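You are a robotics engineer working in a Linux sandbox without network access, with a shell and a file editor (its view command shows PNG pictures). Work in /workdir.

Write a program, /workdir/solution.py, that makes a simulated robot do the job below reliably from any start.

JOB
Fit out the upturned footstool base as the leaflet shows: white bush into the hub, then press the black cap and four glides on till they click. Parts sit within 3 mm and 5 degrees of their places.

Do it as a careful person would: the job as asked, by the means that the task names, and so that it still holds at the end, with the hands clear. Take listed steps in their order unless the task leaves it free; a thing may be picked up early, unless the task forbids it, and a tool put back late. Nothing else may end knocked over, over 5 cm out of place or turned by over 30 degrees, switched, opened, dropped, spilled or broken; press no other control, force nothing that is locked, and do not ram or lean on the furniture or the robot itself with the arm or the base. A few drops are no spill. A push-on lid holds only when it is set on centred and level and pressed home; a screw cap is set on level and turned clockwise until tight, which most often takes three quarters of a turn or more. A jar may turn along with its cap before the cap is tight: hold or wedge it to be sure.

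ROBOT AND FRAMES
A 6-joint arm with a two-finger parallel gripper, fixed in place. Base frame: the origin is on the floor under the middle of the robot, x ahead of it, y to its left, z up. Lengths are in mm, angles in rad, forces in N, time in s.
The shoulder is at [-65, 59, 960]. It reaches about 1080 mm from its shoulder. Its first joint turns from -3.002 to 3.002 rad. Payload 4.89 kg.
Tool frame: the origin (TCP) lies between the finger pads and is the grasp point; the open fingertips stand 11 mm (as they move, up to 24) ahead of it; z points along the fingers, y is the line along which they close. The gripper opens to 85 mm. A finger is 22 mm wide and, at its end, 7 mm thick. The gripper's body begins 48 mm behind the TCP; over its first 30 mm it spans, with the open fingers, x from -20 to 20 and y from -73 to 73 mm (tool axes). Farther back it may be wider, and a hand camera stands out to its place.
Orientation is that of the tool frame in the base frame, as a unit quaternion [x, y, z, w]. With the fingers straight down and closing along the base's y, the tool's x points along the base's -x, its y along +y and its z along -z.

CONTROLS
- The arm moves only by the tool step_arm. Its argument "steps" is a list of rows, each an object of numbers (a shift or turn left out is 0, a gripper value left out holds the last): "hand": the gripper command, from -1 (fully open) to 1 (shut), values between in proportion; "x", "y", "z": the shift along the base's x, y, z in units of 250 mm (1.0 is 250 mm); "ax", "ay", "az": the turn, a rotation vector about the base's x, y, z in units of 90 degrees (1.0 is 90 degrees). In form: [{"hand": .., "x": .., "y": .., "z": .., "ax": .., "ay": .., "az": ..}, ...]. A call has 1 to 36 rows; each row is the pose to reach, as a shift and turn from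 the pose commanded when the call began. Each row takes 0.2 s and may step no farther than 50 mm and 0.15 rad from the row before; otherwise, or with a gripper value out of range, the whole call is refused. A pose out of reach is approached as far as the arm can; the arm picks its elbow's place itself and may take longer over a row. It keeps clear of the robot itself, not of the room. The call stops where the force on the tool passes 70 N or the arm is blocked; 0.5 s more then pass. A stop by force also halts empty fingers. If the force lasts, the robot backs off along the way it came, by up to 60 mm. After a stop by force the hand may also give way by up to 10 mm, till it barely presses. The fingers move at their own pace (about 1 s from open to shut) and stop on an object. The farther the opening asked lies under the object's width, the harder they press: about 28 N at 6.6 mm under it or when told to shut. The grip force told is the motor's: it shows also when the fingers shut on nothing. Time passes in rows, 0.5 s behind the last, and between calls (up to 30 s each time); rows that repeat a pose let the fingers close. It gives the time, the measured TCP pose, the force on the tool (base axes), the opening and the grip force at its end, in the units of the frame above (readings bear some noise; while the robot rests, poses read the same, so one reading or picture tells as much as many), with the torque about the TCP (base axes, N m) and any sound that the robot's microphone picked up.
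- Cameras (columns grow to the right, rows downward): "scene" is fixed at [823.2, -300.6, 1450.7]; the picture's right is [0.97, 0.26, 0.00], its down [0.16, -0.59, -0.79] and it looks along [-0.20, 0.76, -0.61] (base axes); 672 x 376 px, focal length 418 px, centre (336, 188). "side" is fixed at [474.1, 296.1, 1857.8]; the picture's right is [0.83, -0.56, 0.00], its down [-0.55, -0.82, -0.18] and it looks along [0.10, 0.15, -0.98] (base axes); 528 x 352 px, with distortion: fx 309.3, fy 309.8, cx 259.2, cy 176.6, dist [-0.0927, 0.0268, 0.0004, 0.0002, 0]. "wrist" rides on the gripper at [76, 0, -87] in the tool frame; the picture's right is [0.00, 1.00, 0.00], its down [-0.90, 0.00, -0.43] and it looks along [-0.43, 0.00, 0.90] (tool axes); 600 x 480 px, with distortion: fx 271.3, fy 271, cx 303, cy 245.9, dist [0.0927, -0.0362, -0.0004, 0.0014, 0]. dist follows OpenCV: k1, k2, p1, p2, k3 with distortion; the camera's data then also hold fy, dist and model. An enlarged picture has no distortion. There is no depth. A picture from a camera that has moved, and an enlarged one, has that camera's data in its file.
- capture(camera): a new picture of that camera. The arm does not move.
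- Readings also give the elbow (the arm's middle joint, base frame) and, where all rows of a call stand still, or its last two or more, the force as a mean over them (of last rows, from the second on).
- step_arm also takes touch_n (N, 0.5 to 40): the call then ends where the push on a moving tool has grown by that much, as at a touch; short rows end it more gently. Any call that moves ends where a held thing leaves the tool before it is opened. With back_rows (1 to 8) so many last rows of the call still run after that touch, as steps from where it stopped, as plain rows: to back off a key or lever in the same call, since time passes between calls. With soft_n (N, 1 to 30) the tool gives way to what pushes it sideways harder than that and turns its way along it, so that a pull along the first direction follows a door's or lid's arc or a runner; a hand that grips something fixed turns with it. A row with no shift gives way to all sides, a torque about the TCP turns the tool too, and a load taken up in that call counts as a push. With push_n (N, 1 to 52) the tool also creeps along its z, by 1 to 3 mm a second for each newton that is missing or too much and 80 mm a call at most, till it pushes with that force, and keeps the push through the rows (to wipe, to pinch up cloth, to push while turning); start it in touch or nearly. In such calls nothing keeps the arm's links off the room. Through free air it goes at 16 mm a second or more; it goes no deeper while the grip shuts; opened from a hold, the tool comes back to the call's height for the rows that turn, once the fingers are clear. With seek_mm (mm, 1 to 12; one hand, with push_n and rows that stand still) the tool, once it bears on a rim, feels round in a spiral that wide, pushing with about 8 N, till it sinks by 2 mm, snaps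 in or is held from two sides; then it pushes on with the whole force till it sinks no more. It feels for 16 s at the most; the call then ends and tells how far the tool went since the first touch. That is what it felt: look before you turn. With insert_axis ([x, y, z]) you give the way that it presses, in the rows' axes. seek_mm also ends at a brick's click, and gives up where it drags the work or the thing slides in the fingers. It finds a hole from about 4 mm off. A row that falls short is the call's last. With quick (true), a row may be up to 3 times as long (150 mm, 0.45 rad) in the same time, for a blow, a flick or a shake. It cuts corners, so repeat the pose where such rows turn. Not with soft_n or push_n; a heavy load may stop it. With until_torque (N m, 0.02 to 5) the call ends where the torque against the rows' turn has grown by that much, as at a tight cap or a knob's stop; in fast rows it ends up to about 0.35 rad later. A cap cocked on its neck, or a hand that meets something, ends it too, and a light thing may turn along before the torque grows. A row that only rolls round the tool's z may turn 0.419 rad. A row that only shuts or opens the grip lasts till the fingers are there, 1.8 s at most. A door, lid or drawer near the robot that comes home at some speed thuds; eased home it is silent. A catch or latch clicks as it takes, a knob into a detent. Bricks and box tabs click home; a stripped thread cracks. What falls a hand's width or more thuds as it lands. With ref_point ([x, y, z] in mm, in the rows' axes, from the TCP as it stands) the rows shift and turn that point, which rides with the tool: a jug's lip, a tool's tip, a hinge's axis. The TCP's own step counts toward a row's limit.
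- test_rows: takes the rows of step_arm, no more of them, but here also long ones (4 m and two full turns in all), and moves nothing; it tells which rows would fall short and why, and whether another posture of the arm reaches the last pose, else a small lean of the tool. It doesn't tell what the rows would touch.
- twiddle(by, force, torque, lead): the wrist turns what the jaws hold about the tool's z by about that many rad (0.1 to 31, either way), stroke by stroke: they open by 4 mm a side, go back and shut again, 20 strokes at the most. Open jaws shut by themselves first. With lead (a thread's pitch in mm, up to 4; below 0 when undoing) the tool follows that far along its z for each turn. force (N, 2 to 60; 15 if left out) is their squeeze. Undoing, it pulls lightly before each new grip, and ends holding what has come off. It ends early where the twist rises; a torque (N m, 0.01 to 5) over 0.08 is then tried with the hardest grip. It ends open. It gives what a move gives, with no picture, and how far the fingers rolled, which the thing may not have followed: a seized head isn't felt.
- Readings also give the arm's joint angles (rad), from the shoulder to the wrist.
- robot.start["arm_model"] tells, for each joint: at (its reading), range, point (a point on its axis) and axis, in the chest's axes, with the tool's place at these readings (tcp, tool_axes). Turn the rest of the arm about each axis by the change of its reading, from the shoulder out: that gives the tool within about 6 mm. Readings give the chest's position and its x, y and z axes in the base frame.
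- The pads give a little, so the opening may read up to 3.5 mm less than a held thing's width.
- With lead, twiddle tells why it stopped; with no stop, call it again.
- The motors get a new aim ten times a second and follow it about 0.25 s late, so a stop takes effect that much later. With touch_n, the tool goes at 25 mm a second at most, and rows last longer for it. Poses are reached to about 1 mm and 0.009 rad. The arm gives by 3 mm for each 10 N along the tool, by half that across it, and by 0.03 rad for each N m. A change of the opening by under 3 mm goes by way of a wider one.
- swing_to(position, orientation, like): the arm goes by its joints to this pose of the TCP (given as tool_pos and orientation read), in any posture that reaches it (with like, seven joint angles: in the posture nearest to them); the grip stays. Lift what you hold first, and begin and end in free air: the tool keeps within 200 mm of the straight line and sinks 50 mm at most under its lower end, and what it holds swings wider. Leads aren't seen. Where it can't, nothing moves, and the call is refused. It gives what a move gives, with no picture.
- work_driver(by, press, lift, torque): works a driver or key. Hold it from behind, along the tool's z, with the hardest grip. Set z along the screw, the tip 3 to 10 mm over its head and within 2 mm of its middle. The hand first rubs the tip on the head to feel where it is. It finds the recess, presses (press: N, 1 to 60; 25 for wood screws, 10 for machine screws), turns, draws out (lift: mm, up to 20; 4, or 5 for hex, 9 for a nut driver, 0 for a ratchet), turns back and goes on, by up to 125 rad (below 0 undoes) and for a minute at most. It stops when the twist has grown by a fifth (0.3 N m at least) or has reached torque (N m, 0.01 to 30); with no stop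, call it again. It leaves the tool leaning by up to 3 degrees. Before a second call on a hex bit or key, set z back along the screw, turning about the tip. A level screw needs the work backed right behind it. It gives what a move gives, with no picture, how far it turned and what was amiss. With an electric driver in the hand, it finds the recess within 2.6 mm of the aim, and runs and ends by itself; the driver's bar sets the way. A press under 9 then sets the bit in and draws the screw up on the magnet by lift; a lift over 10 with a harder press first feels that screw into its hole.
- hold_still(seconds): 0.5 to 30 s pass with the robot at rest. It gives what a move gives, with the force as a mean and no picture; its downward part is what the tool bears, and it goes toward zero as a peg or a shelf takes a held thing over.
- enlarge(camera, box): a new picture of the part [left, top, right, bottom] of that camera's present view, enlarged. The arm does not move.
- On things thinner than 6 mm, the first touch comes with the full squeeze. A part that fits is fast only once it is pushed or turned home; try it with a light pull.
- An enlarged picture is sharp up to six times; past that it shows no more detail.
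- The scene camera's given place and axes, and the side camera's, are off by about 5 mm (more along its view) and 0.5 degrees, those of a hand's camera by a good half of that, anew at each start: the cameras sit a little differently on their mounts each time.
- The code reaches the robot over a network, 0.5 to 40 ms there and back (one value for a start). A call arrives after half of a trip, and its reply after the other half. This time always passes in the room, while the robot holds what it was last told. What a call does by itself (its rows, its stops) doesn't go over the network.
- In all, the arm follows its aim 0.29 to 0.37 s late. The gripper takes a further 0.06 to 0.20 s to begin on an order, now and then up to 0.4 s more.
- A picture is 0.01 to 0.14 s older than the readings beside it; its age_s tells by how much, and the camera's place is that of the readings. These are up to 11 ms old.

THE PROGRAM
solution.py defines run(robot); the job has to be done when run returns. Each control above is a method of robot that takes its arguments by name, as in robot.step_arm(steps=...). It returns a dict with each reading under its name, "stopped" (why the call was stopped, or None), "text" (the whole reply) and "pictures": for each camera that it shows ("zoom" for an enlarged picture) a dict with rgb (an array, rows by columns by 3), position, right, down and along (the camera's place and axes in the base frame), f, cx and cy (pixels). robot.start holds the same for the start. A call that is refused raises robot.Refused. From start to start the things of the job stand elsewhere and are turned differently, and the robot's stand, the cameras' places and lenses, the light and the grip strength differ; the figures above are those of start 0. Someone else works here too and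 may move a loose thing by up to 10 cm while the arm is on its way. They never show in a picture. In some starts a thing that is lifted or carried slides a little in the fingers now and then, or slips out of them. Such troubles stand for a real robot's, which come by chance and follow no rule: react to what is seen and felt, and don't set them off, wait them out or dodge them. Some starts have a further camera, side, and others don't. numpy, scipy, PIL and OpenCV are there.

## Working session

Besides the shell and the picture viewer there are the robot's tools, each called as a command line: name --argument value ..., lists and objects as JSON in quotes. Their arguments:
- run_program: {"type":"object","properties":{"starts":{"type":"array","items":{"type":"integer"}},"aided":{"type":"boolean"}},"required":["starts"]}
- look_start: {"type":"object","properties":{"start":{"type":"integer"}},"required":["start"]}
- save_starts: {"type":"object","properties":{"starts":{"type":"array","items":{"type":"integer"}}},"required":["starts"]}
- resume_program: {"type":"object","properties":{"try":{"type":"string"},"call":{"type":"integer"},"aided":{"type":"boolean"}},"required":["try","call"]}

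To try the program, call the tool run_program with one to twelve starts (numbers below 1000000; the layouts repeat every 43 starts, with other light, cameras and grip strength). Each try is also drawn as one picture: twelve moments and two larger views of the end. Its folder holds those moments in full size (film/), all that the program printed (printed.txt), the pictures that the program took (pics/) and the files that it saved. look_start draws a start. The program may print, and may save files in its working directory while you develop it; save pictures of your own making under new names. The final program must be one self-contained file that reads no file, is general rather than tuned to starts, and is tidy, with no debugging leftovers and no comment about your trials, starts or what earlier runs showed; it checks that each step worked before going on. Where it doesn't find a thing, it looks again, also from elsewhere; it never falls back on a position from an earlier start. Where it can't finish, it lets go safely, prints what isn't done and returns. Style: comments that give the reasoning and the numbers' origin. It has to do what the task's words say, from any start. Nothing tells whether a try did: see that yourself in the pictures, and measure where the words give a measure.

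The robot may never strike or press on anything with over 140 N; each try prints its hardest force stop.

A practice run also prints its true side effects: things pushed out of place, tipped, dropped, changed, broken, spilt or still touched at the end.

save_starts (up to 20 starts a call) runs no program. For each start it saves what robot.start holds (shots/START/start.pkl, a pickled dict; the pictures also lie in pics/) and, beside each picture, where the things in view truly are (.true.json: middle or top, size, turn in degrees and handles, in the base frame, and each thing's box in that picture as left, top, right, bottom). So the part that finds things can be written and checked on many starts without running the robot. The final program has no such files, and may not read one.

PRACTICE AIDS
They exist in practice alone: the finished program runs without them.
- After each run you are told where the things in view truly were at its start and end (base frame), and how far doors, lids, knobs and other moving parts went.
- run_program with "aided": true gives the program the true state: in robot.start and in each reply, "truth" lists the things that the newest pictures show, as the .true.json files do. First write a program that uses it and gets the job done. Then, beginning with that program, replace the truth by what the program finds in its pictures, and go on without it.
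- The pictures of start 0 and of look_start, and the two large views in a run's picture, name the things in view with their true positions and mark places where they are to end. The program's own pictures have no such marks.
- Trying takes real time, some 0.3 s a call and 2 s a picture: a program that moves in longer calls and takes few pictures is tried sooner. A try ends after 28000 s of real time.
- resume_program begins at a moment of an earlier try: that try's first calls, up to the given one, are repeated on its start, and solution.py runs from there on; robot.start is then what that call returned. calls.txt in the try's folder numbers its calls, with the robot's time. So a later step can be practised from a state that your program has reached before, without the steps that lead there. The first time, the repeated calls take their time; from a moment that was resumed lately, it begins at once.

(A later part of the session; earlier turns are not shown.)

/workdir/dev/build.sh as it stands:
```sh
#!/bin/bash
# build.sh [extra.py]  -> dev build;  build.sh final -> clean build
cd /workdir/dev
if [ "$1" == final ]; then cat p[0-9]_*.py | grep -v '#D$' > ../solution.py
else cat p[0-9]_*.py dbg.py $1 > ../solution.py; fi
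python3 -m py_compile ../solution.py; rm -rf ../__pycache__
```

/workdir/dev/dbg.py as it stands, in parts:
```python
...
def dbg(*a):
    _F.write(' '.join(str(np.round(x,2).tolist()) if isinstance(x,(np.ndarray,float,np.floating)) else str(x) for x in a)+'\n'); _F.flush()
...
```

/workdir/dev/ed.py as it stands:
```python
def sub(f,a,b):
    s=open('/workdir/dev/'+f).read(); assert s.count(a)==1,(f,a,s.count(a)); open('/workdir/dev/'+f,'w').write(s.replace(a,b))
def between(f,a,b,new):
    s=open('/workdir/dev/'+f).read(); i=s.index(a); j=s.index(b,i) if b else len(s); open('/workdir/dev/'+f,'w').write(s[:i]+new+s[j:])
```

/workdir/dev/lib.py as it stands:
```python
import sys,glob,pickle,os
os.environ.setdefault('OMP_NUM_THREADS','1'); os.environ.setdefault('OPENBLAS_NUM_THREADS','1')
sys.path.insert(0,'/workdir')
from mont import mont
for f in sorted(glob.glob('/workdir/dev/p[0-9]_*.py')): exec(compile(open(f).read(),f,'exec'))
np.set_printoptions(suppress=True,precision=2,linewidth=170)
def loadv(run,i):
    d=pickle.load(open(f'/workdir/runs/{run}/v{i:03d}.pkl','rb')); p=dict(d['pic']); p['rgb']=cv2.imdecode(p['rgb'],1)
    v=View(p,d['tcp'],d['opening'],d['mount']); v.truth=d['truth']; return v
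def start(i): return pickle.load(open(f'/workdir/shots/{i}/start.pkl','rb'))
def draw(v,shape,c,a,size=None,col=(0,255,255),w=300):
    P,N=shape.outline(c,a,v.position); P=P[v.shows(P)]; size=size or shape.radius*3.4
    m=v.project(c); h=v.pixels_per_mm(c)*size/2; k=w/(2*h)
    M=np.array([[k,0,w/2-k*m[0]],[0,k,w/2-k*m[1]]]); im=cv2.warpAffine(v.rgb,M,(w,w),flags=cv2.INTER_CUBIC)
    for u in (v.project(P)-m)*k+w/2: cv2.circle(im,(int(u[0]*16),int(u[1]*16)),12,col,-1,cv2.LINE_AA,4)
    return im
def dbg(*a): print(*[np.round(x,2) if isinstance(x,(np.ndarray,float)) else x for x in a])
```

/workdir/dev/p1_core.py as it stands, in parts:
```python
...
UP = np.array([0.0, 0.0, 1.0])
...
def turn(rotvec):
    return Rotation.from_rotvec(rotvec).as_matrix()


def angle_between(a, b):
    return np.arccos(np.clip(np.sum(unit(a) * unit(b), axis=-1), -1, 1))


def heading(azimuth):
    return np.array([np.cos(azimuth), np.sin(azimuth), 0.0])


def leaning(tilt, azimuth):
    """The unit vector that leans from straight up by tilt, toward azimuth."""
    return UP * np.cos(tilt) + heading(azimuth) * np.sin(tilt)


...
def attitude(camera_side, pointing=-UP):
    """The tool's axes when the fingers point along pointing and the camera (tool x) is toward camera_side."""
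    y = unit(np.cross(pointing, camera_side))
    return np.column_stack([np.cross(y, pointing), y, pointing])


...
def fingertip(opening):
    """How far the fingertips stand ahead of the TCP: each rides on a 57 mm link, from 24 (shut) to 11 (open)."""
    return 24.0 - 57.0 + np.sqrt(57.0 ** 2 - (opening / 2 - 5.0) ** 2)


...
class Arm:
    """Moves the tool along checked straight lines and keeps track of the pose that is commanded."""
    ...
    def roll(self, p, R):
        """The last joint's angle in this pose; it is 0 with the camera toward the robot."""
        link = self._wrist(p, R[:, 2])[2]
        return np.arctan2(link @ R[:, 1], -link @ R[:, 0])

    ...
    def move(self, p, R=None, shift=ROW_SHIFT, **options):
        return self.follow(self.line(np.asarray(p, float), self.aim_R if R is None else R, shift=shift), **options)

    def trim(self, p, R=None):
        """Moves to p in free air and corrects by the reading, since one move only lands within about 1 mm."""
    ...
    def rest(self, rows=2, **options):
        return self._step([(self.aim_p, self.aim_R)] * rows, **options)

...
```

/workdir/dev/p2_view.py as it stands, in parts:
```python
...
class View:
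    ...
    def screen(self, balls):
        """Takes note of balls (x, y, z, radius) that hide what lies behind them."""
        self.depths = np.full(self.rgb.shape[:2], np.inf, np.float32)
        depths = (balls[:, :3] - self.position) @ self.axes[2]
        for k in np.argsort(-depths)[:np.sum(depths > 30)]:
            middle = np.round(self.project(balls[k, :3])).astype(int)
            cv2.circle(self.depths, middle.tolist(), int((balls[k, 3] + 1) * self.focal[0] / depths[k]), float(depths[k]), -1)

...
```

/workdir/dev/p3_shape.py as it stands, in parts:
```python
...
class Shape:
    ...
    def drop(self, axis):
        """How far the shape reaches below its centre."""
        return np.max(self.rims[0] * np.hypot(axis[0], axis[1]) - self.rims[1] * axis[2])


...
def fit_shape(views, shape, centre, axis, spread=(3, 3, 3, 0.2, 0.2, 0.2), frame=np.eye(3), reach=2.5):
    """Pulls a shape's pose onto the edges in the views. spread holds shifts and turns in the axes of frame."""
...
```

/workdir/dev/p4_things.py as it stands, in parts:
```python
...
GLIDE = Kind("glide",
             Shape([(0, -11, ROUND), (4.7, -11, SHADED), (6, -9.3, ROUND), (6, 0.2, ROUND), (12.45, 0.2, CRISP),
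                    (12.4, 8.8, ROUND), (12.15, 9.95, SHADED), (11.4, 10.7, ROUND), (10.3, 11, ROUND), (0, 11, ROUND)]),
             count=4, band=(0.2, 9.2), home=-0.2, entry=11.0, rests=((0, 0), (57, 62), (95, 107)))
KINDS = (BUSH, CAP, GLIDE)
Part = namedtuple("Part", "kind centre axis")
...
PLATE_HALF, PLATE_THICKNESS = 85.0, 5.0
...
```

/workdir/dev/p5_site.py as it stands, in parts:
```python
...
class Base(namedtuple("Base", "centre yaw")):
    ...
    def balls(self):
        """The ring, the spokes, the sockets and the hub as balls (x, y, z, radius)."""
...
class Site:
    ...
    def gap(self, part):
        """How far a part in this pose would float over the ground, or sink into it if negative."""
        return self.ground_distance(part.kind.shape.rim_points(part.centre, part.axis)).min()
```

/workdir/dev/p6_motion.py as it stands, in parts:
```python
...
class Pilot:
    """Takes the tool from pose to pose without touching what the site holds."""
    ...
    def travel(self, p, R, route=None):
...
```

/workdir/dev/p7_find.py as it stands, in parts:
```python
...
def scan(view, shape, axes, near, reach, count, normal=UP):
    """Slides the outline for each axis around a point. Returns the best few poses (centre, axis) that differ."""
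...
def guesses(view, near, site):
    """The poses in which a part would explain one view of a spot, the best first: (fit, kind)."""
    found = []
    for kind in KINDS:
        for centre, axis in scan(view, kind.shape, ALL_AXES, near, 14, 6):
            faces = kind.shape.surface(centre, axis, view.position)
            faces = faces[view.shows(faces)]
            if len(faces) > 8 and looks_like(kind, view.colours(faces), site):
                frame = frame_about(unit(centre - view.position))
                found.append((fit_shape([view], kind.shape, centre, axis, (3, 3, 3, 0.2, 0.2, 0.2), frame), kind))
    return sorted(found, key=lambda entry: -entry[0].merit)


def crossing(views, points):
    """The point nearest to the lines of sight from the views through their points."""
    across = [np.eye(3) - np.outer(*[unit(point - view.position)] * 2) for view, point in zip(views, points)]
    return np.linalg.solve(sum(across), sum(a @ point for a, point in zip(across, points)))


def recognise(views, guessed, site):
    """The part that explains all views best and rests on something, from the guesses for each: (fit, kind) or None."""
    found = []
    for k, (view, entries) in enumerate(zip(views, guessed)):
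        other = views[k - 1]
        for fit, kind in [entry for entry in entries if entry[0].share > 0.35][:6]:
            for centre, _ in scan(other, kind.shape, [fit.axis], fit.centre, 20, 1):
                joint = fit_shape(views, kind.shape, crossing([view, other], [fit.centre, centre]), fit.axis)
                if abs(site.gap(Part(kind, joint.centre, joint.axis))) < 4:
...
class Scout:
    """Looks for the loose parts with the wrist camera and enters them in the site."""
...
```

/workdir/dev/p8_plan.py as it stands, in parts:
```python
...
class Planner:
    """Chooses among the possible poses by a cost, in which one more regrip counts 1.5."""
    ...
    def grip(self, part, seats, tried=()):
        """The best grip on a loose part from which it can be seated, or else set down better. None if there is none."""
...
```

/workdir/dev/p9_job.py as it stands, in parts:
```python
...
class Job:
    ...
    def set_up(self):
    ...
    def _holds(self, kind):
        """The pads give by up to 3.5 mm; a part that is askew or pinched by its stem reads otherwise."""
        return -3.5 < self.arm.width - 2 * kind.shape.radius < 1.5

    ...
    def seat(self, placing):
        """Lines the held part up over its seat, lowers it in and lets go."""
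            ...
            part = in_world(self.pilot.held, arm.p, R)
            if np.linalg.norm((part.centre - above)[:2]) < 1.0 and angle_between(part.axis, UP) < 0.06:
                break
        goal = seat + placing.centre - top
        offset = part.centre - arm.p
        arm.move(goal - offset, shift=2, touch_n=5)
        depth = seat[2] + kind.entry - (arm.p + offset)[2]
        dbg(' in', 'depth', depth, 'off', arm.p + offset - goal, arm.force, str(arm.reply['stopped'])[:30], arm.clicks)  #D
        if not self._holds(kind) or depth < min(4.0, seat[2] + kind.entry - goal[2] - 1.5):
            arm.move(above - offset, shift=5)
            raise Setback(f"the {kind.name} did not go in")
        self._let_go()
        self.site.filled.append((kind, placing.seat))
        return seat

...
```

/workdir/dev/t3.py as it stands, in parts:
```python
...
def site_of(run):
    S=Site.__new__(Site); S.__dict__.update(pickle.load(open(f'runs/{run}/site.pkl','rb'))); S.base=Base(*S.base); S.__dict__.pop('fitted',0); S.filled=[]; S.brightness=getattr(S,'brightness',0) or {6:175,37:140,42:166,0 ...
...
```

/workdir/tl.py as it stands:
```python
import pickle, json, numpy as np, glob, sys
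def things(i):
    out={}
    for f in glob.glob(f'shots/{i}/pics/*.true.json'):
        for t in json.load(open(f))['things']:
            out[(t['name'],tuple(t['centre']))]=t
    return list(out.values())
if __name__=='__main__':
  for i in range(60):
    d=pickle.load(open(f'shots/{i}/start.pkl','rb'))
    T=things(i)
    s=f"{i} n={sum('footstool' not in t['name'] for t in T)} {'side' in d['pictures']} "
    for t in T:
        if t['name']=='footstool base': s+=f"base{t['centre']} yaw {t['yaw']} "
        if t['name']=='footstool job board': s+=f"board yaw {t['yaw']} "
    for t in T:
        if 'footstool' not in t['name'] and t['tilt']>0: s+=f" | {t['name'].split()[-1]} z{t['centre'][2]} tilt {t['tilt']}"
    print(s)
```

View /workdir/pics/a.png

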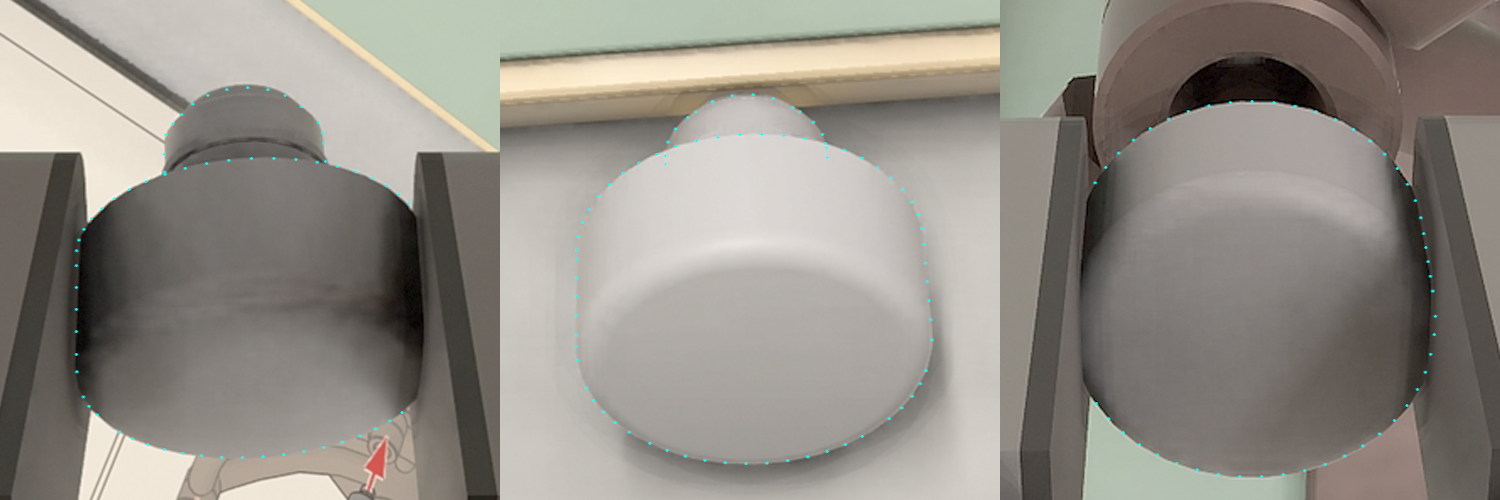

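```bash
cd /workdir/dev; cat > t8.py <<'E'
from t3 import *
def groups(run):
    "views of each inspection that reached a joint fit"
    L=open(f'runs/{run}/dbg.txt').read().split('\n'); cur=[]; out=[]
    for i,l in enumerate(L):
        m=re.match(r' insp (\[.*?\]) (\d+)',l)
        if m:
            if not L[i+1].startswith('   both'): cur=[]; out.append(cur)
            cur.append((np.array(eval(m[1])),int(m[2])))
    return [g for g in out if len(g)>1]
def nearest(v,c):
    T=[t for t in v.truth if 'footstool' not in t['name']]
    t=min(T,key=lambda t:np.linalg.norm(t['centre'][:2]-c[:2]),default=None)
    return t if t and np.linalg.norm(t['centre'][:2]-c[:2])<16 else None
if __name__=='__main__':
  for run in sys.argv[1:]:
    S=site_of(run)
    for g in groups(run):
        V=[loadv(run,n) for _,n in g[:2]]; t=nearest(V[0],g[0][0])
        if not t or t['tilt'] in (0,180) or 'glide' not in t['name']: continue
        [v.screen(S.base.balls()) for v in V]; G=[guesses(v,c,S) for v,(c,_) in zip(V,g)]; f,k=recognise(V,G,S)
        az=np.arctan2(f.axis[1],f.axis[0]); o=[]
        for tl in (35,45,57,70):
            h=fit_shape(V,k.shape,f.centre,leaning(np.radians(tl),az)); o.append('%d>%d %.2f %d g%.1f|'%(tl,np.degrees(angle_between(h.axis,UP)),h.share,h.merit,S.gap(Part(k,h.centre,h.axis))))
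        print(run,g[0][1],t['tilt'],round(np.degrees(angle_between(f.axis,UP))),'%.2f'%f.share,f.merit,*o)
E
python3 t8.py 015_start33 015_start6 015_start42 015_start17
```

```text
015_start33 24 57 48 0.68 36.0 35>47 0.69 38 g-0.0| 45>47 0.68 35 g-0.0| 57>57 0.74 48 g-1.0| 70>57 0.74 49 g-1.0|
015_start6 28 57 48 0.69 37.5 35>47 0.70 39 g0.1| 45>47 0.69 37 g0.2| 57>56 0.71 43 g0.1| 70>57 0.69 39 g0.3|
015_start6 68 57 57 0.75 49.0 35>46 0.72 43 g-3.1| 45>57 0.76 50 g-1.1| 57>57 0.75 49 g-1.1| 70>57 0.75 49 g-1.1|
015_start42 25 95 98 0.78 72.0 35>31 0.42 -15 g-1.7| 45>52 0.42 -16 g2.5| 57>57 0.40 -20 g2.0| 70>74 0.30 -49 g0.3|
015_start42 74 57 57 0.91 81.5 35>53 0.91 81 g-1.3| 45>57 0.91 81 g-0.7| 57>57 0.92 83 g-0.7| 70>57 0.91 81 g-0.7|Traceback (most recent call last):
  File "/workdir/dev/t8.py", line 21, in <module>
    [v.screen(S.base.balls()) for v in V]; G=[guesses(v,c,S) for v,(c,_) in zip(V,g)]; f,k=recognise(V,G,S)
                                                                                       ^^^
TypeError: cannot unpack non-iterable NoneType object
```

```bash
cd /workdir; python3 - <<'E'
import glob,re,numpy as np
rows=[]
for f in sorted(glob.glob('runs/01[45]*/dbg.txt')):
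    L=open(f).read().split('\n')
    for a,b in zip(L,L[1:]):
        if a.startswith(' swung'):
            m=re.match(r' hand (\d+) (\S+) moved (\[.*?\]) (\S+) tilt (\S+) TRUE (.*?) d=(\[.*\]) tilt (\d+)',b)
            if m: rows.append((f[5:-8],int(m[1]),m[6],float(m[2]),float(a.split()[1]),float(a.split()[2]),abs(float(m[5])-int(m[8])),np.linalg.norm(eval(m[3])),np.linalg.norm(eval(m[7]))))
for k in ('bush','cap','glide'):
    R=np.array([r[3:] for r in rows if k in r[2]]); print(k,len(R),'share',np.percentile(R[:,0],[0,5,25,50]).round(2),'gain',np.percentile(R[:,1]-R[:,0],[50,90,98,100]).round(2),'err',np.percentile(R[:,5],[50,90,100]).round(1))
for r in rows:
    if r[6]>3.5 or r[7]>2.2 or r[3]<0.66 or r[8]>2.2: print(*[round(x,2) if isinstance(x,float) else x for x in r])
E
```

```text
bush 48 share [0.67 0.68 0.85 0.88] gain [0.   0.18 0.22 0.23] err [ 0.7  1.5 24.7]
cap 44 share [0.69 0.71 0.76 0.8 ] gain [0.03 0.16 0.22 0.25] err [0.8 1.4 1.8]
glide 174 share [0.5  0.72 0.77 0.81] gain [0.11 0.18 0.24 0.27] err [0.9 1.5 4.1]
014_start0 48 t cap 0.81 0.84 35.63 8.04 3.52 1.8
014_start0 50 t cap 0.76 0.88 36.46 9.0 0.47 1.82
014_start0 51 t cap 0.72 0.87 20.09 9.0 0.55 1.37
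014_start0 52 t cap 0.8 0.88 20.45 9.0 0.27 1.41
014_start1 49 t cap 0.69 0.94 41.78 0.0 2.59 1.06
014_start28 46  bush 0.74 0.75 3.46 0.0 8.27 24.72
014_start28 55  bush 0.7 0.79 1.13 0.5 4.2 3.55
014_start28 78 glide 0.89 0.86 1.75 0.0 2.91 0.61
015_start16 49 t cap 0.89 0.85 35.9 9.09 3.41 1.27
015_start16 51 t cap 0.75 0.78 35.23 9.0 0.25 1.84
015_start16 52 t cap 0.84 0.88 18.5 9.0 0.75 1.64
015_start17 73 glide 0.82 0.94 28.72 2.0 2.28 0.46
015_start33 64 glide 0.5 0.63 16.65 9.54 3.97 4.09
015_start33 66 glide 0.55 0.75 9.8 10.0 1.3 3.87
015_start33 67 glide 0.86 0.86 10.86 1.86 4.44 1.24
015_start42 77 glide 0.79 0.92 18.61 11.95 2.25 2.85
015_start42 79 glide 0.85 0.99 19.85 13.0 0.35 2.22
015_start42 80 glide 0.84 0.87 9.54 13.0 0.55 2.51
015_start6 82 glide 0.65 0.7 0.55 1.0 0.19 0.35
015_start8 55 glide 0.72 0.91 32.93 2.0 2.72 0.62
015_start8 74 glide 0.81 0.92 29.31 4.0 0.39 1.18
015_start8 75 glide 0.75 0.91 32.3 4.0 0.3 0.68
015_start9 82 glide 0.76 0.74 39.89 4.0 0.44 0.83
015_start9 84 glide 0.73 0.72 0.78 4.0 2.3 0.54
015_start9 85 glide 0.73 0.79 34.96 4.0 0.45 0.91
```

```bash
cd /workdir/dev; python3 - <<'E'
from ed import *
sub('p7_find.py','''    found = []
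    for k, (view, entries) in enumerate(zip(views, guessed)):
        other = views[k - 1]
        for fit, kind in [entry for entry in entries if entry[0].share > 0.35][:6]:
            for centre, _ in scan(other, kind.shape, [fit.axis], fit.centre, 20, 1):
                joint = fit_shape(views, kind.shape, crossing([view, other], [fit.centre, centre]), fit.axis)
                if abs(site.gap(Part(kind, joint.centre, joint.axis))) < 4:
                    found.append((joint, kind))
    return max(found, key=lambda entry: entry[0].merit, default=None)
''','''    found = []

    def consider(kind, centre, axis):
        joint = fit_shape(views, kind.shape, centre, axis)
        if abs(site.gap(Part(kind, joint.centre, joint.axis))) < 4:
            found.append((joint, kind))

    def likelihood(entry):
        fit, kind = entry
        at_rest = np.abs(np.degrees(angle_between(fit.axis, UP)) - [180, *(rest for rest, _ in kind.rests)]).min() < 4
        return fit.merit + 0.05 * fit.count * at_rest

    for k, (view, entries) in enumerate(zip(views, guessed)):
        other = views[k - 1]
        for fit, kind in [entry for entry in entries if entry[0].share > 0.35][:6]:
            for centre, _ in scan(other, kind.shape, [fit.axis], fit.centre, 20, 1):
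                consider(kind, crossing([view, other], [fit.centre, centre]), fit.axis)
    if found:
        # A fit can settle some degrees beside the truth, so the tilts at which the part can rest are tried as well.
        fit, kind = max(found, key=likelihood)
        for tilt in np.radians([180, *(rest for rest, _ in kind.rests)]):
            if abs(tilt - angle_between(fit.axis, UP)) < 0.5:
                consider(kind, fit.centre, leaning(tilt, np.arctan2(fit.axis[1], fit.axis[0])))
    return max(found, key=likelihood, default=None)
''')
sub('p9_job.py','''        if not self._holds(kind) or depth < min(''','''        if self._holds(kind) and depth < min(4.0, seat[2] + kind.entry - goal[2] - 1.5):
            arm.rest(rows=3, push_n=9, seek_mm=3, insert_axis=[0, 0, -1])
            depth = seat[2] + kind.entry - (arm.p + offset)[2]
            dbg(' seek', 'depth', depth, 'off', arm.p + offset - goal, arm.force, arm.reply['stopped'], arm.clicks, [k for k in arm.reply], repr(arm.reply['text'][:400]))  #D
        if not self._holds(kind) or depth < min(''')
E
cat > x_off.py <<'E'
_ss=Job._sight_seat
def _nss(self,k,shape):
    a=np.random.rand()*7; return _ss(self,k,shape)+2.6*heading(a)
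Job._sight_seat=_nss
E
./build.sh x_off.py; rm -rf ../runs/015*/v0[01]*.pkl
```

```text
(no output)
```

run_program --starts '[33]' --aided true

```text
start 33: the program ran to its end; ended at 464 s after 311 calls; force stops 0; side effects: none; picture: runs/016_start33/film.png
truly, at the start (base frame, mm): white hub bush middle [534.0, 745.0, 763.0], turned 50.0 degrees; black post cap middle [739.0, 193.0, 758.0], turned -10.0 degrees; grey foot glide middle [472.0, 547.0, 762.0], turned -158.0 degrees; grey foot glide middle [362.0, 633.0, 750.0], turned -30.0 degrees; grey foot glide middle [772.0, 305.0, 762.0], turned -58.0 degrees; grey foot glide middle [812.0, 204.0, 762.0], turned -69.0 degrees; footstool base middle [665.0, 481.0, 799.0], turned -45.0 degrees
truly, at the end (base frame, mm): white hub bush middle [665.0, 481.0, 822.0], turned 30.0 degrees; black post cap middle [665.0, 481.0, 841.0], turned 19.0 degrees; grey foot glide middle [528.0, 481.0, 847.0], turned -155.0 degrees; grey foot glide middle [665.0, 618.0, 847.0], turned -81.0 degrees; grey foot glide middle [665.0, 344.0, 847.0], turned -57.0 degrees; grey foot glide middle [802.0, 481.0, 847.0], turned -54.0 degrees; footstool base middle [665.0, 481.0, 799.0], turned -45.0 degrees; footstool leaflet middle [788.0, 787.0, 873.0], turned -44.0 degrees; footstool job board middle [665.0, 481.0, 753.0], turned -45.0 degrees
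```

```bash
cd /workdir; grep -E '^( in | seek| touch| press|PICK)' runs/016_start33/dbg.txt | cut -c1-110; grep -m1 seek runs/016_start33/dbg.txt | cut -c100-900
```

```text
PICK white bush [533.98, 744.48, 762.55] tilt 0.0 lean 0.0 cam -0.0 held [0.0, 0.0, 23.99] 56.0
 in depth -1.27 off [0.44, 0.69, 29.37] [-0.1, 0.2, 0.2] stopped in row 4: the force on 0
 seek depth 19.03 off [-1.26, -1.11, 9.07] [-0.44, -1.26, 5.55] stopped in row 3: it sank and bears again, or 
 touch [0.04, 0.76, 0.72] [0.4, -1.1, 0.3] stopped in row 8: the force on 0
 press 14 [0.44, 0.46, 0.72] [-0.9, -0.7, 1.6] stopped in row 5: the force on 0
PICK black cap [738.53, 192.86, 757.55] tilt 0.0 lean 0.0 cam -0.0 held [0.0, 0.0, 18.81] 47.9
 in depth 1.45 off [-0.54, 2.0, 5.85] [-3.4, 0.7, 1.1] stopped in row 7: the force on 0
 seek depth 7.75 off [-1.44, 1.8, -0.45] [-2.76, 0.03, 5.27] stopped in row 3: it sank and bears again, or is 
 touch [-0.25, 0.26, 0.77] [-0.1, 0.0, 0.9] stopped in row 6: the force on 1
 press 14 [-0.25, 0.06, 0.77] [0.9, -1.0, 1.1] stopped in row 5: the force on 1
 press 24 [0.85, 0.36, 0.67] [0.5, -0.7, 2.3] stopped in row 8: the force on 1
 press 36 [1.75, 0.96, 0.97] [0.2, -2.6, 5.0] stopped in row 11: the force o 1
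PICK glide [771.97, 305.34, 761.55] tilt 0.0 lean 0.0 cam -0.0 held [0.0, 0.0, 21.71] 40.9
 in depth 1.94 off [0.88, -0.94, 4.76] [1.6, 1.0, 0.2] stopped in row 7: the force on 1
 seek depth 9.14 off [1.78, -0.54, -2.44] [2.26, 0.69, 4.74] stopped in row 3: it sank and bears again, or is 
 touch [1.09, 0.62, 0.87] [0.1, 0.4, 0.2] stopped in row 7: the force on 2
 press 14 [0.99, 0.62, 0.87] [0.0, 0.2, 1.7] stopped in row 5: the force on 2
PICK glide [811.32, 203.74, 761.55] tilt 0.0 lean 0.0 cam -0.0 held [0.0, 0.0, 21.71] 40.9
 in depth 1.66 off [0.34, -1.47, 6.54] [-1.6, -0.9, 2.1] stopped in row 7: the force on 2
 seek depth 9.66 off [-0.66, -2.17, -1.46] [-2.34, -1.33, 5.34] stopped in row 3: it sank and bears again, or 
 touch [-0.26, -0.35, 0.79] [-0.4, -0.2, 0.5] stopped in row 7: the force on 3
 press 14 [-0.06, -0.25, 0.59] [-1.9, -0.1, 12.3] None 3
PICK glide [472.09, 547.32, 761.55] tilt 0.0 lean 0.0 cam -0.0 held [0.0, 0.0, 21.71] 40.9
 in depth 7.32 off [0.26, 1.51, 0.88] [2.2, 1.5, -0.1] None 3
 touch [-0.29, 0.55, 0.87] [0.5, -0.2, 0.3] stopped in row 7: the force on 4
 press 14 [0.41, 0.75, 0.87] [-1.0, -0.9, 0.4] stopped in row 5: the force on 4
PICK glide [361.08, 633.25, 749.93] tilt 57.85 lean 35.35 cam 0.58 held [-1.2, 0.0, 21.35] 40.9
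 in depth 2.41 off [-0.41, -0.22, 2.79] [-3.0, 0.1, 2.9] None 4
 seek depth 12.11 off [-1.91, -0.82, -6.91] [-2.97, -0.56, 5.25] stopped in row 3: it sank and bears again, or
 touch [-0.45, 0.26, 0.87] [0.4, -0.8, 0.5] stopped in row 7: the force on 5
 press 14 [-0.35, 0.26, 0.87] [0.6, 0.1, 0.9] stopped in row 5: the force on 5
 press 24 [1.05, 0.76, 0.67] [-0.3, -0.7, 3.0] stopped in row 8: the force on 5
 press 36 [0.85, 0.56, 0.37] [-2.0, 1.2, 35.8] None 5
 again, or is held from two sides; the commanded pose is now the measured one 0 ['stopped', 'text', 'time_s', 'tool_pos', 'orientation', 'force', 'mean force', 'moment', 'grip_width', 'grasp_force', 'joint angles', 'elbow', "joints allow a turn about the tool's z of", 'the tool went since the first touch', 'chest position', 'chest axes', 'stopped in row 3', 'truth', 'pictures'] "time_s: 210.1\ntool_pos: [665.3, 481.2, 857.8]\norientation: [0.129, 0.992, -0.007, -0.001]\nforce: [-0.4, -0.8, 0.4]\nmean force: [-0.44, -1.26, 5.55]\nmoment: [0.01, -0.07, 0.0]\ngrip_width: 38.8\ngrasp_force: 32.5\njoint angles: [0.501, 0.799, 0.0, 1.18, 1.969, 1.581, 0.759]\nelbow: [323.6, 149.9, 1256.7]\njoints allow a turn about the tool's z of: [2.269, -3.665]\nthe tool went since the first touch: [-1"
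```

```bash
cd /workdir/dev; cat > t9.py <<'E'
from t3 import *
class FakeRobot:
    def __init__(s,i): s.start=start(i)
def sample(S,rng,kind):
    while True:
        r=np.sqrt(rng.uniform(30**2,190**2)); a=rng.uniform(0,2*np.pi); tilt=np.radians(rng.choice([180,*[x for x,_ in kind.rests],kind.rests[1][0]]))
        ax=leaning(tilt,rng.uniform(0,7)); c=S.base.centre+r*heading(a)+UP*kind.shape.drop(ax)
        for dz in (0,PLATE_THICKNESS):
            p=Part(kind,c+UP*dz,ax); g=S.gap(p)
            if abs(g)<0.3: return p,r,np.degrees((a-S.base.yaw)%(np.pi/2))
if __name__=='__main__':
    run='015_start17'; i=17; S=site_of(run); arm=Arm(FakeRobot(i)); pilot=Pilot(arm,S); rng=np.random.default_rng(int(sys.argv[1]))
    for n in range(30):
        kind=KINDS[n%3]; part,r,a=sample(S,rng,kind); S.loose=[part]; S.filled=[(k,4) for k in KINDS[:n%3]]; t0=time.time()
        g=Planner(pilot,0.8).grip(part,[4] if kind is not GLIDE else [0,1,2,3])
        print(kind.name[-5:],round(r),round(min(a,90-a)),round(np.degrees(angle_between(part.axis,UP))),'ok' if g else 'NONE',round(time.time()-t0),flush=True)
E
(timeout 550 python3 t9.py 1 > /tmp/a1.txt & timeout 550 python3 t9.py 2 > /tmp/a2.txt; wait); cat /tmp/a1.txt /tmp/a2.txt | sort -k2 -n | awk '{printf "%s; ", $0} END{print ""}'
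```

```text
k cap 103 2 90 NONE 70; k cap 109 28 180 NONE 41; k cap 123 6 90 ok 15; k cap 137 39 90 ok 5; k cap 139 12 90 NONE 20; k cap 148 8 90 ok 5; k cap 172 24 90 ok 5; k cap 56 39 90 NONE 29; k cap 81 11 0 NONE 58; k cap 83 25 0 NONE 77; k cap 90 4 180 NONE 26; glide 68 37 57 ok 8;  bush 101 17 0 ok 89; glide 104 6 180 NONE 31;  bush 121 23 69 NONE 26; glide 124 18 180 NONE 33; glide 126 42 57 ok 4; glide 128 39 57 NONE 46; glide 129 4 57 NONE 80;  bush 137 1 69 ok 31;  bush 137 23 69 NONE 85;  bush 138 18 180 ok 34;  bush 141 28 180 ok 21;  bush 147 5 69 ok 5; glide 148 3 0 ok 17; glide 151 9 57 ok 1;  bush 153 20 0 ok 10;  bush 158 35 180 ok 24; glide 162 31 57 ok 25;  bush 163 15 69 NONE 29; glide 171 21 95 ok 8;  bush 173 1 180 ok 18; glide 174 42 57 ok 20;  bush 176 40 69 ok 22;  bush 182 14 69 ok 2; 
```

```bash
cd /workdir/dev; cat > x_lift.py <<'E'
def run(robot):
    Scout.search=lambda *a:None
    job=Job(robot); job.set_up(); arm=job.arm; base=job.site.base
    R=attitude(heading(base.yaw+np.pi/4+np.pi)); 
    R=min([attitude(heading(base.yaw+np.pi/4+k*np.pi/2)) for k in range(4)],key=lambda R:abs(arm.roll(base.seat(4),R)))
    p=base.seat(4)+UP*(fingertip(52)-24)
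    arm.opening=72; job.pilot.travel(p+50*UP,R); arm.move(p,shift=5,touch_n=6); arm.trim(p); arm.grip(40)
    def T(tag):
        r=robot.capture(camera='scene'); arm.rest(3)
        dbg(tag,arm.p-p,arm.width,arm.force,np.array(arm.reply['moment']),arm.reply['stopped'],[(t['name'][-5:],t['centre'],t['tilt'],t['yaw']) for t in r['truth'] if 'footstool' in t['name'] and 'leaf' not in t['name']])
    T('gripped')
    for h in (3,8,15,30):
        ok=arm.move(p+h*UP,shift=2,touch_n=25); T(('lift',h,ok))
        if not ok: break
    if ok:
        arm.move(p+60*UP,shift=5)
        for a in (0.3,0.6):
            arm.move(p+60*UP,turn(R[:,0]*a)@R); T(('tilt',a))
        arm.move(p+60*UP,R); T('level')
        arm.move(p-2*UP,shift=3); T('down')
    arm.grip(72); arm.move(p+80*UP); T('end')
E
./build.sh x_lift.py
```

```text
(no output)
```

run_program --starts '[17]' --aided true

```text
start 17: the program ran to its end; ended at 78 s after 73 calls; force stops 0; side effects: none; picture: runs/017_start17/film.png
truly, at the start (base frame, mm): white hub bush middle [526.0, 617.0, 763.0], turned 32.0 degrees; black post cap middle [735.0, 59.0, 758.0], turned -26.0 degrees; grey foot glide middle [370.0, 400.0, 762.0], turned -114.0 degrees; grey foot glide middle [375.0, 490.0, 761.0], turned 47.0 degrees; grey foot glide middle [773.0, 254.0, 762.0], turned -147.0 degrees; grey foot glide middle [820.0, 170.0, 762.0], turned 37.0 degrees
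truly, at the end (base frame, mm): white hub bush middle [526.0, 617.0, 763.0], turned 32.0 degrees; black post cap middle [735.0, 59.0, 758.0], turned -26.0 degrees; grey foot glide middle [370.0, 400.0, 762.0], turned -114.0 degrees; grey foot glide middle [375.0, 490.0, 761.0], turned 47.0 degrees; grey foot glide middle [773.0, 254.0, 762.0], turned -147.0 degrees; grey foot glide middle [820.0, 170.0, 762.0], turned 37.0 degrees; footstool base middle [593.0, 340.0, 799.0], turned -45.0 degrees; footstool job board middle [594.0, 339.0, 753.0], turned -45.0 degrees; footstool leaflet middle [884.0, 501.0, 873.0], turned -46.0 degrees
```

```bash
cd /workdir; tail -n +3 runs/017_start17/dbg.txt | cut -c1-250
```

```text
gripped [0.56, -0.22, 0.25] 51.7 [1.75, -1.91, 0.82] [0.44, 0.53, 0.03] None [(' base', [594.0, 339.0, 799.0], 0, -45.0), ('board', [594.0, 339.0, 753.0], 0, -45.0)]
('lift', 3, True) [-0.14, 0.18, 0.75] 51.7 [2.24, 0.62, -4.49] [-0.72, -0.76, -0.03] None [(' base', [593.0, 340.0, 799.0], 0, -45.0), ('board', [594.0, 339.0, 753.0], 0, -45.0)]
('lift', 8, True) [0.16, 0.18, 2.65] 51.7 [-0.05, 0.25, -16.82] [0.0, -0.02, 0.0] None [(' base', [593.0, 340.0, 801.0], 0, -45.0), ('board', [594.0, 339.0, 753.0], 0, -45.0)]
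('lift', 15, True) [0.26, -0.12, 14.95] 51.7 [0.21, -0.01, -16.86] [0.02, -0.04, -0.01] None [(' base', [593.0, 339.0, 814.0], 0, -45.0), ('board', [594.0, 339.0, 753.0], 0, -45.0)]
('lift', 30, True) [0.26, 0.08, 29.85] 51.7 [0.05, 0.01, -16.65] [0.04, 0.02, -0.01] None [(' base', [594.0, 340.0, 828.0], 0, -45.0), ('board', [594.0, 339.0, 753.0], 0, -45.0)]
('tilt', 0.3) [0.06, 0.08, 60.15] 51.7 [-0.12, -0.19, -16.71] [0.1, 0.05, 0.02] None [(' base', [598.0, 335.0, 860.0], 17, -45.0), ('board', [594.0, 339.0, 753.0], 0, -45.0)]
('tilt', 0.6) [0.36, 0.58, 59.95] 51.7 [-0.16, 0.09, -16.14] [0.17, 0.13, 0.02] None [(' base', [603.0, 331.0, 863.0], 34, -45.0), ('board', [594.0, 339.0, 753.0], 0, -45.0)]
level [0.76, 0.28, 60.55] 51.7 [0.02, -0.04, -16.75] [0.0, -0.01, -0.01] None [(' base', [594.0, 339.0, 859.0], 1, -45.0), ('board', [594.0, 339.0, 753.0], 0, -45.0)]
down [0.16, 0.68, 1.35] 51.7 [-1.5, 0.45, -6.69] [0.41, 0.46, -0.05] None [(' base', [594.0, 340.0, 799.0], 0, -45.0), ('board', [594.0, 339.0, 753.0], 0, -45.0)]
end [1.36, 0.18, 79.05] 72.9 [-0.04, -0.03, 0.07] [-0.01, -0.02, -0.02] None [(' base', [593.0, 340.0, 799.0], 0, -45.0), ('board', [594.0, 339.0, 753.0], 0, -45.0)]
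```

```bash
cd /workdir; ls; ls dev; wc -l dev/p*.py; cat dev/build.sh; cat dev/ed.py; cat dev/dbg.py; du -sh runs
```

```text
dev
mont.py
pics
runs
shots
solution.py
start0
tl.py
ba.py
build.sh
collect.py
dbg.py
dims.py
dims2.py
ed.py
kit0.py
lib.py
m1.py
meas.py
old_p4_tail.py
p1_core.py
p2_view.py
p3_shape.py
p4_things.py
p5_site.py
p6_motion.py
p7_find.py
p8_plan.py
p9_job.py
sb.sh
t1.py
t2.py
t3.py
t4.py
t5.py
t6.py
t7.py
t8.py
t9.py
x_lift.py
x_off.py
  217 dev/p1_core.py
  100 dev/p2_view.py
  200 dev/p3_shape.py
   51 dev/p4_things.py
  170 dev/p5_site.py
  164 dev/p6_motion.py
  205 dev/p7_find.py
  219 dev/p8_plan.py
  292 dev/p9_job.py
 1618 total
#!/bin/bash
# build.sh [extra.py]  -> dev build;  build.sh final -> clean build
cd /workdir/dev
if [ "$1" == final ]; then cat p[0-9]_*.py | grep -v '#D$' > ../solution.py
else cat p[0-9]_*.py dbg.py $1 > ../solution.py; fi
python3 -m py_compile ../solution.py; rm -rf ../__pycache__
def sub(f,a,b):
    s=open('/workdir/dev/'+f).read(); assert s.count(a)==1,(f,a,s.count(a)); open('/workdir/dev/'+f,'w').write(s.replace(a,b))
def between(f,a,b,new):
    s=open('/workdir/dev/'+f).read(); i=s.index(a); j=s.index(b,i) if b else len(s); open('/workdir/dev/'+f,'w').write(s[:i]+new+s[j:])


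import pickle as _pk, time as _tm
_LOG=[]
_F=open('dbg.txt','w')
def dbg(*a):
    _F.write(' '.join(str(np.round(x,2).tolist()) if isinstance(x,(np.ndarray,float,np.floating)) else str(x) for x in a)+'\n'); _F.flush()
_ov=Eye._view
def _nv(self,reply,key):
    v=_ov(self,reply,key); p=dict(reply['pictures'][key]); p['rgb']=cv2.imencode('.png',p['rgb'])[1]
    _pk.dump(dict(pic=p,tcp=self.arm.p,opening=self.arm.width,mount=self.mount.copy(),truth=reply.get('truth')),open('v%03d.pkl'%len(_LOG),'wb'))
    v.no=len(_LOG); v.truth=reply.get("truth"); _LOG.append(0); return v
Eye._view=_nv
def dtruth(view,fit):
    T=[t for t in getattr(view,'truth',None) or [] if 'footstool' not in t['name']]
    if not T: return ''
    t=min(T,key=lambda t:np.linalg.norm(fit.centre-t['centre']))
    return 'TRUE %s d=%s tilt %s'%(t['name'][-5:],np.round(fit.centre-t['centre'],1).tolist(),t['tilt'])
def dsite(site): _pk.dump(dict(site.__dict__,base=tuple(site.base)),open('site.pkl','wb'))
_M=open('moves.txt','w'); _os=Arm._step
def _ns(self,poses,**o):
    a0,p0=self.aim_p.copy(),self.p.copy(); r=_os(self,poses,**o)
    _M.write(repr((len(poses),list(o),r,np.round(poses[-1][0]-a0,2).tolist(),np.round(p0-a0,2).tolist(),np.round(self.p-poses[-1][0],2).tolist(),round(self.opening),self.reply['time_s']))+'\n'); _M.flush(); return r
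Arm._step=_ns
1.1G	runs
```

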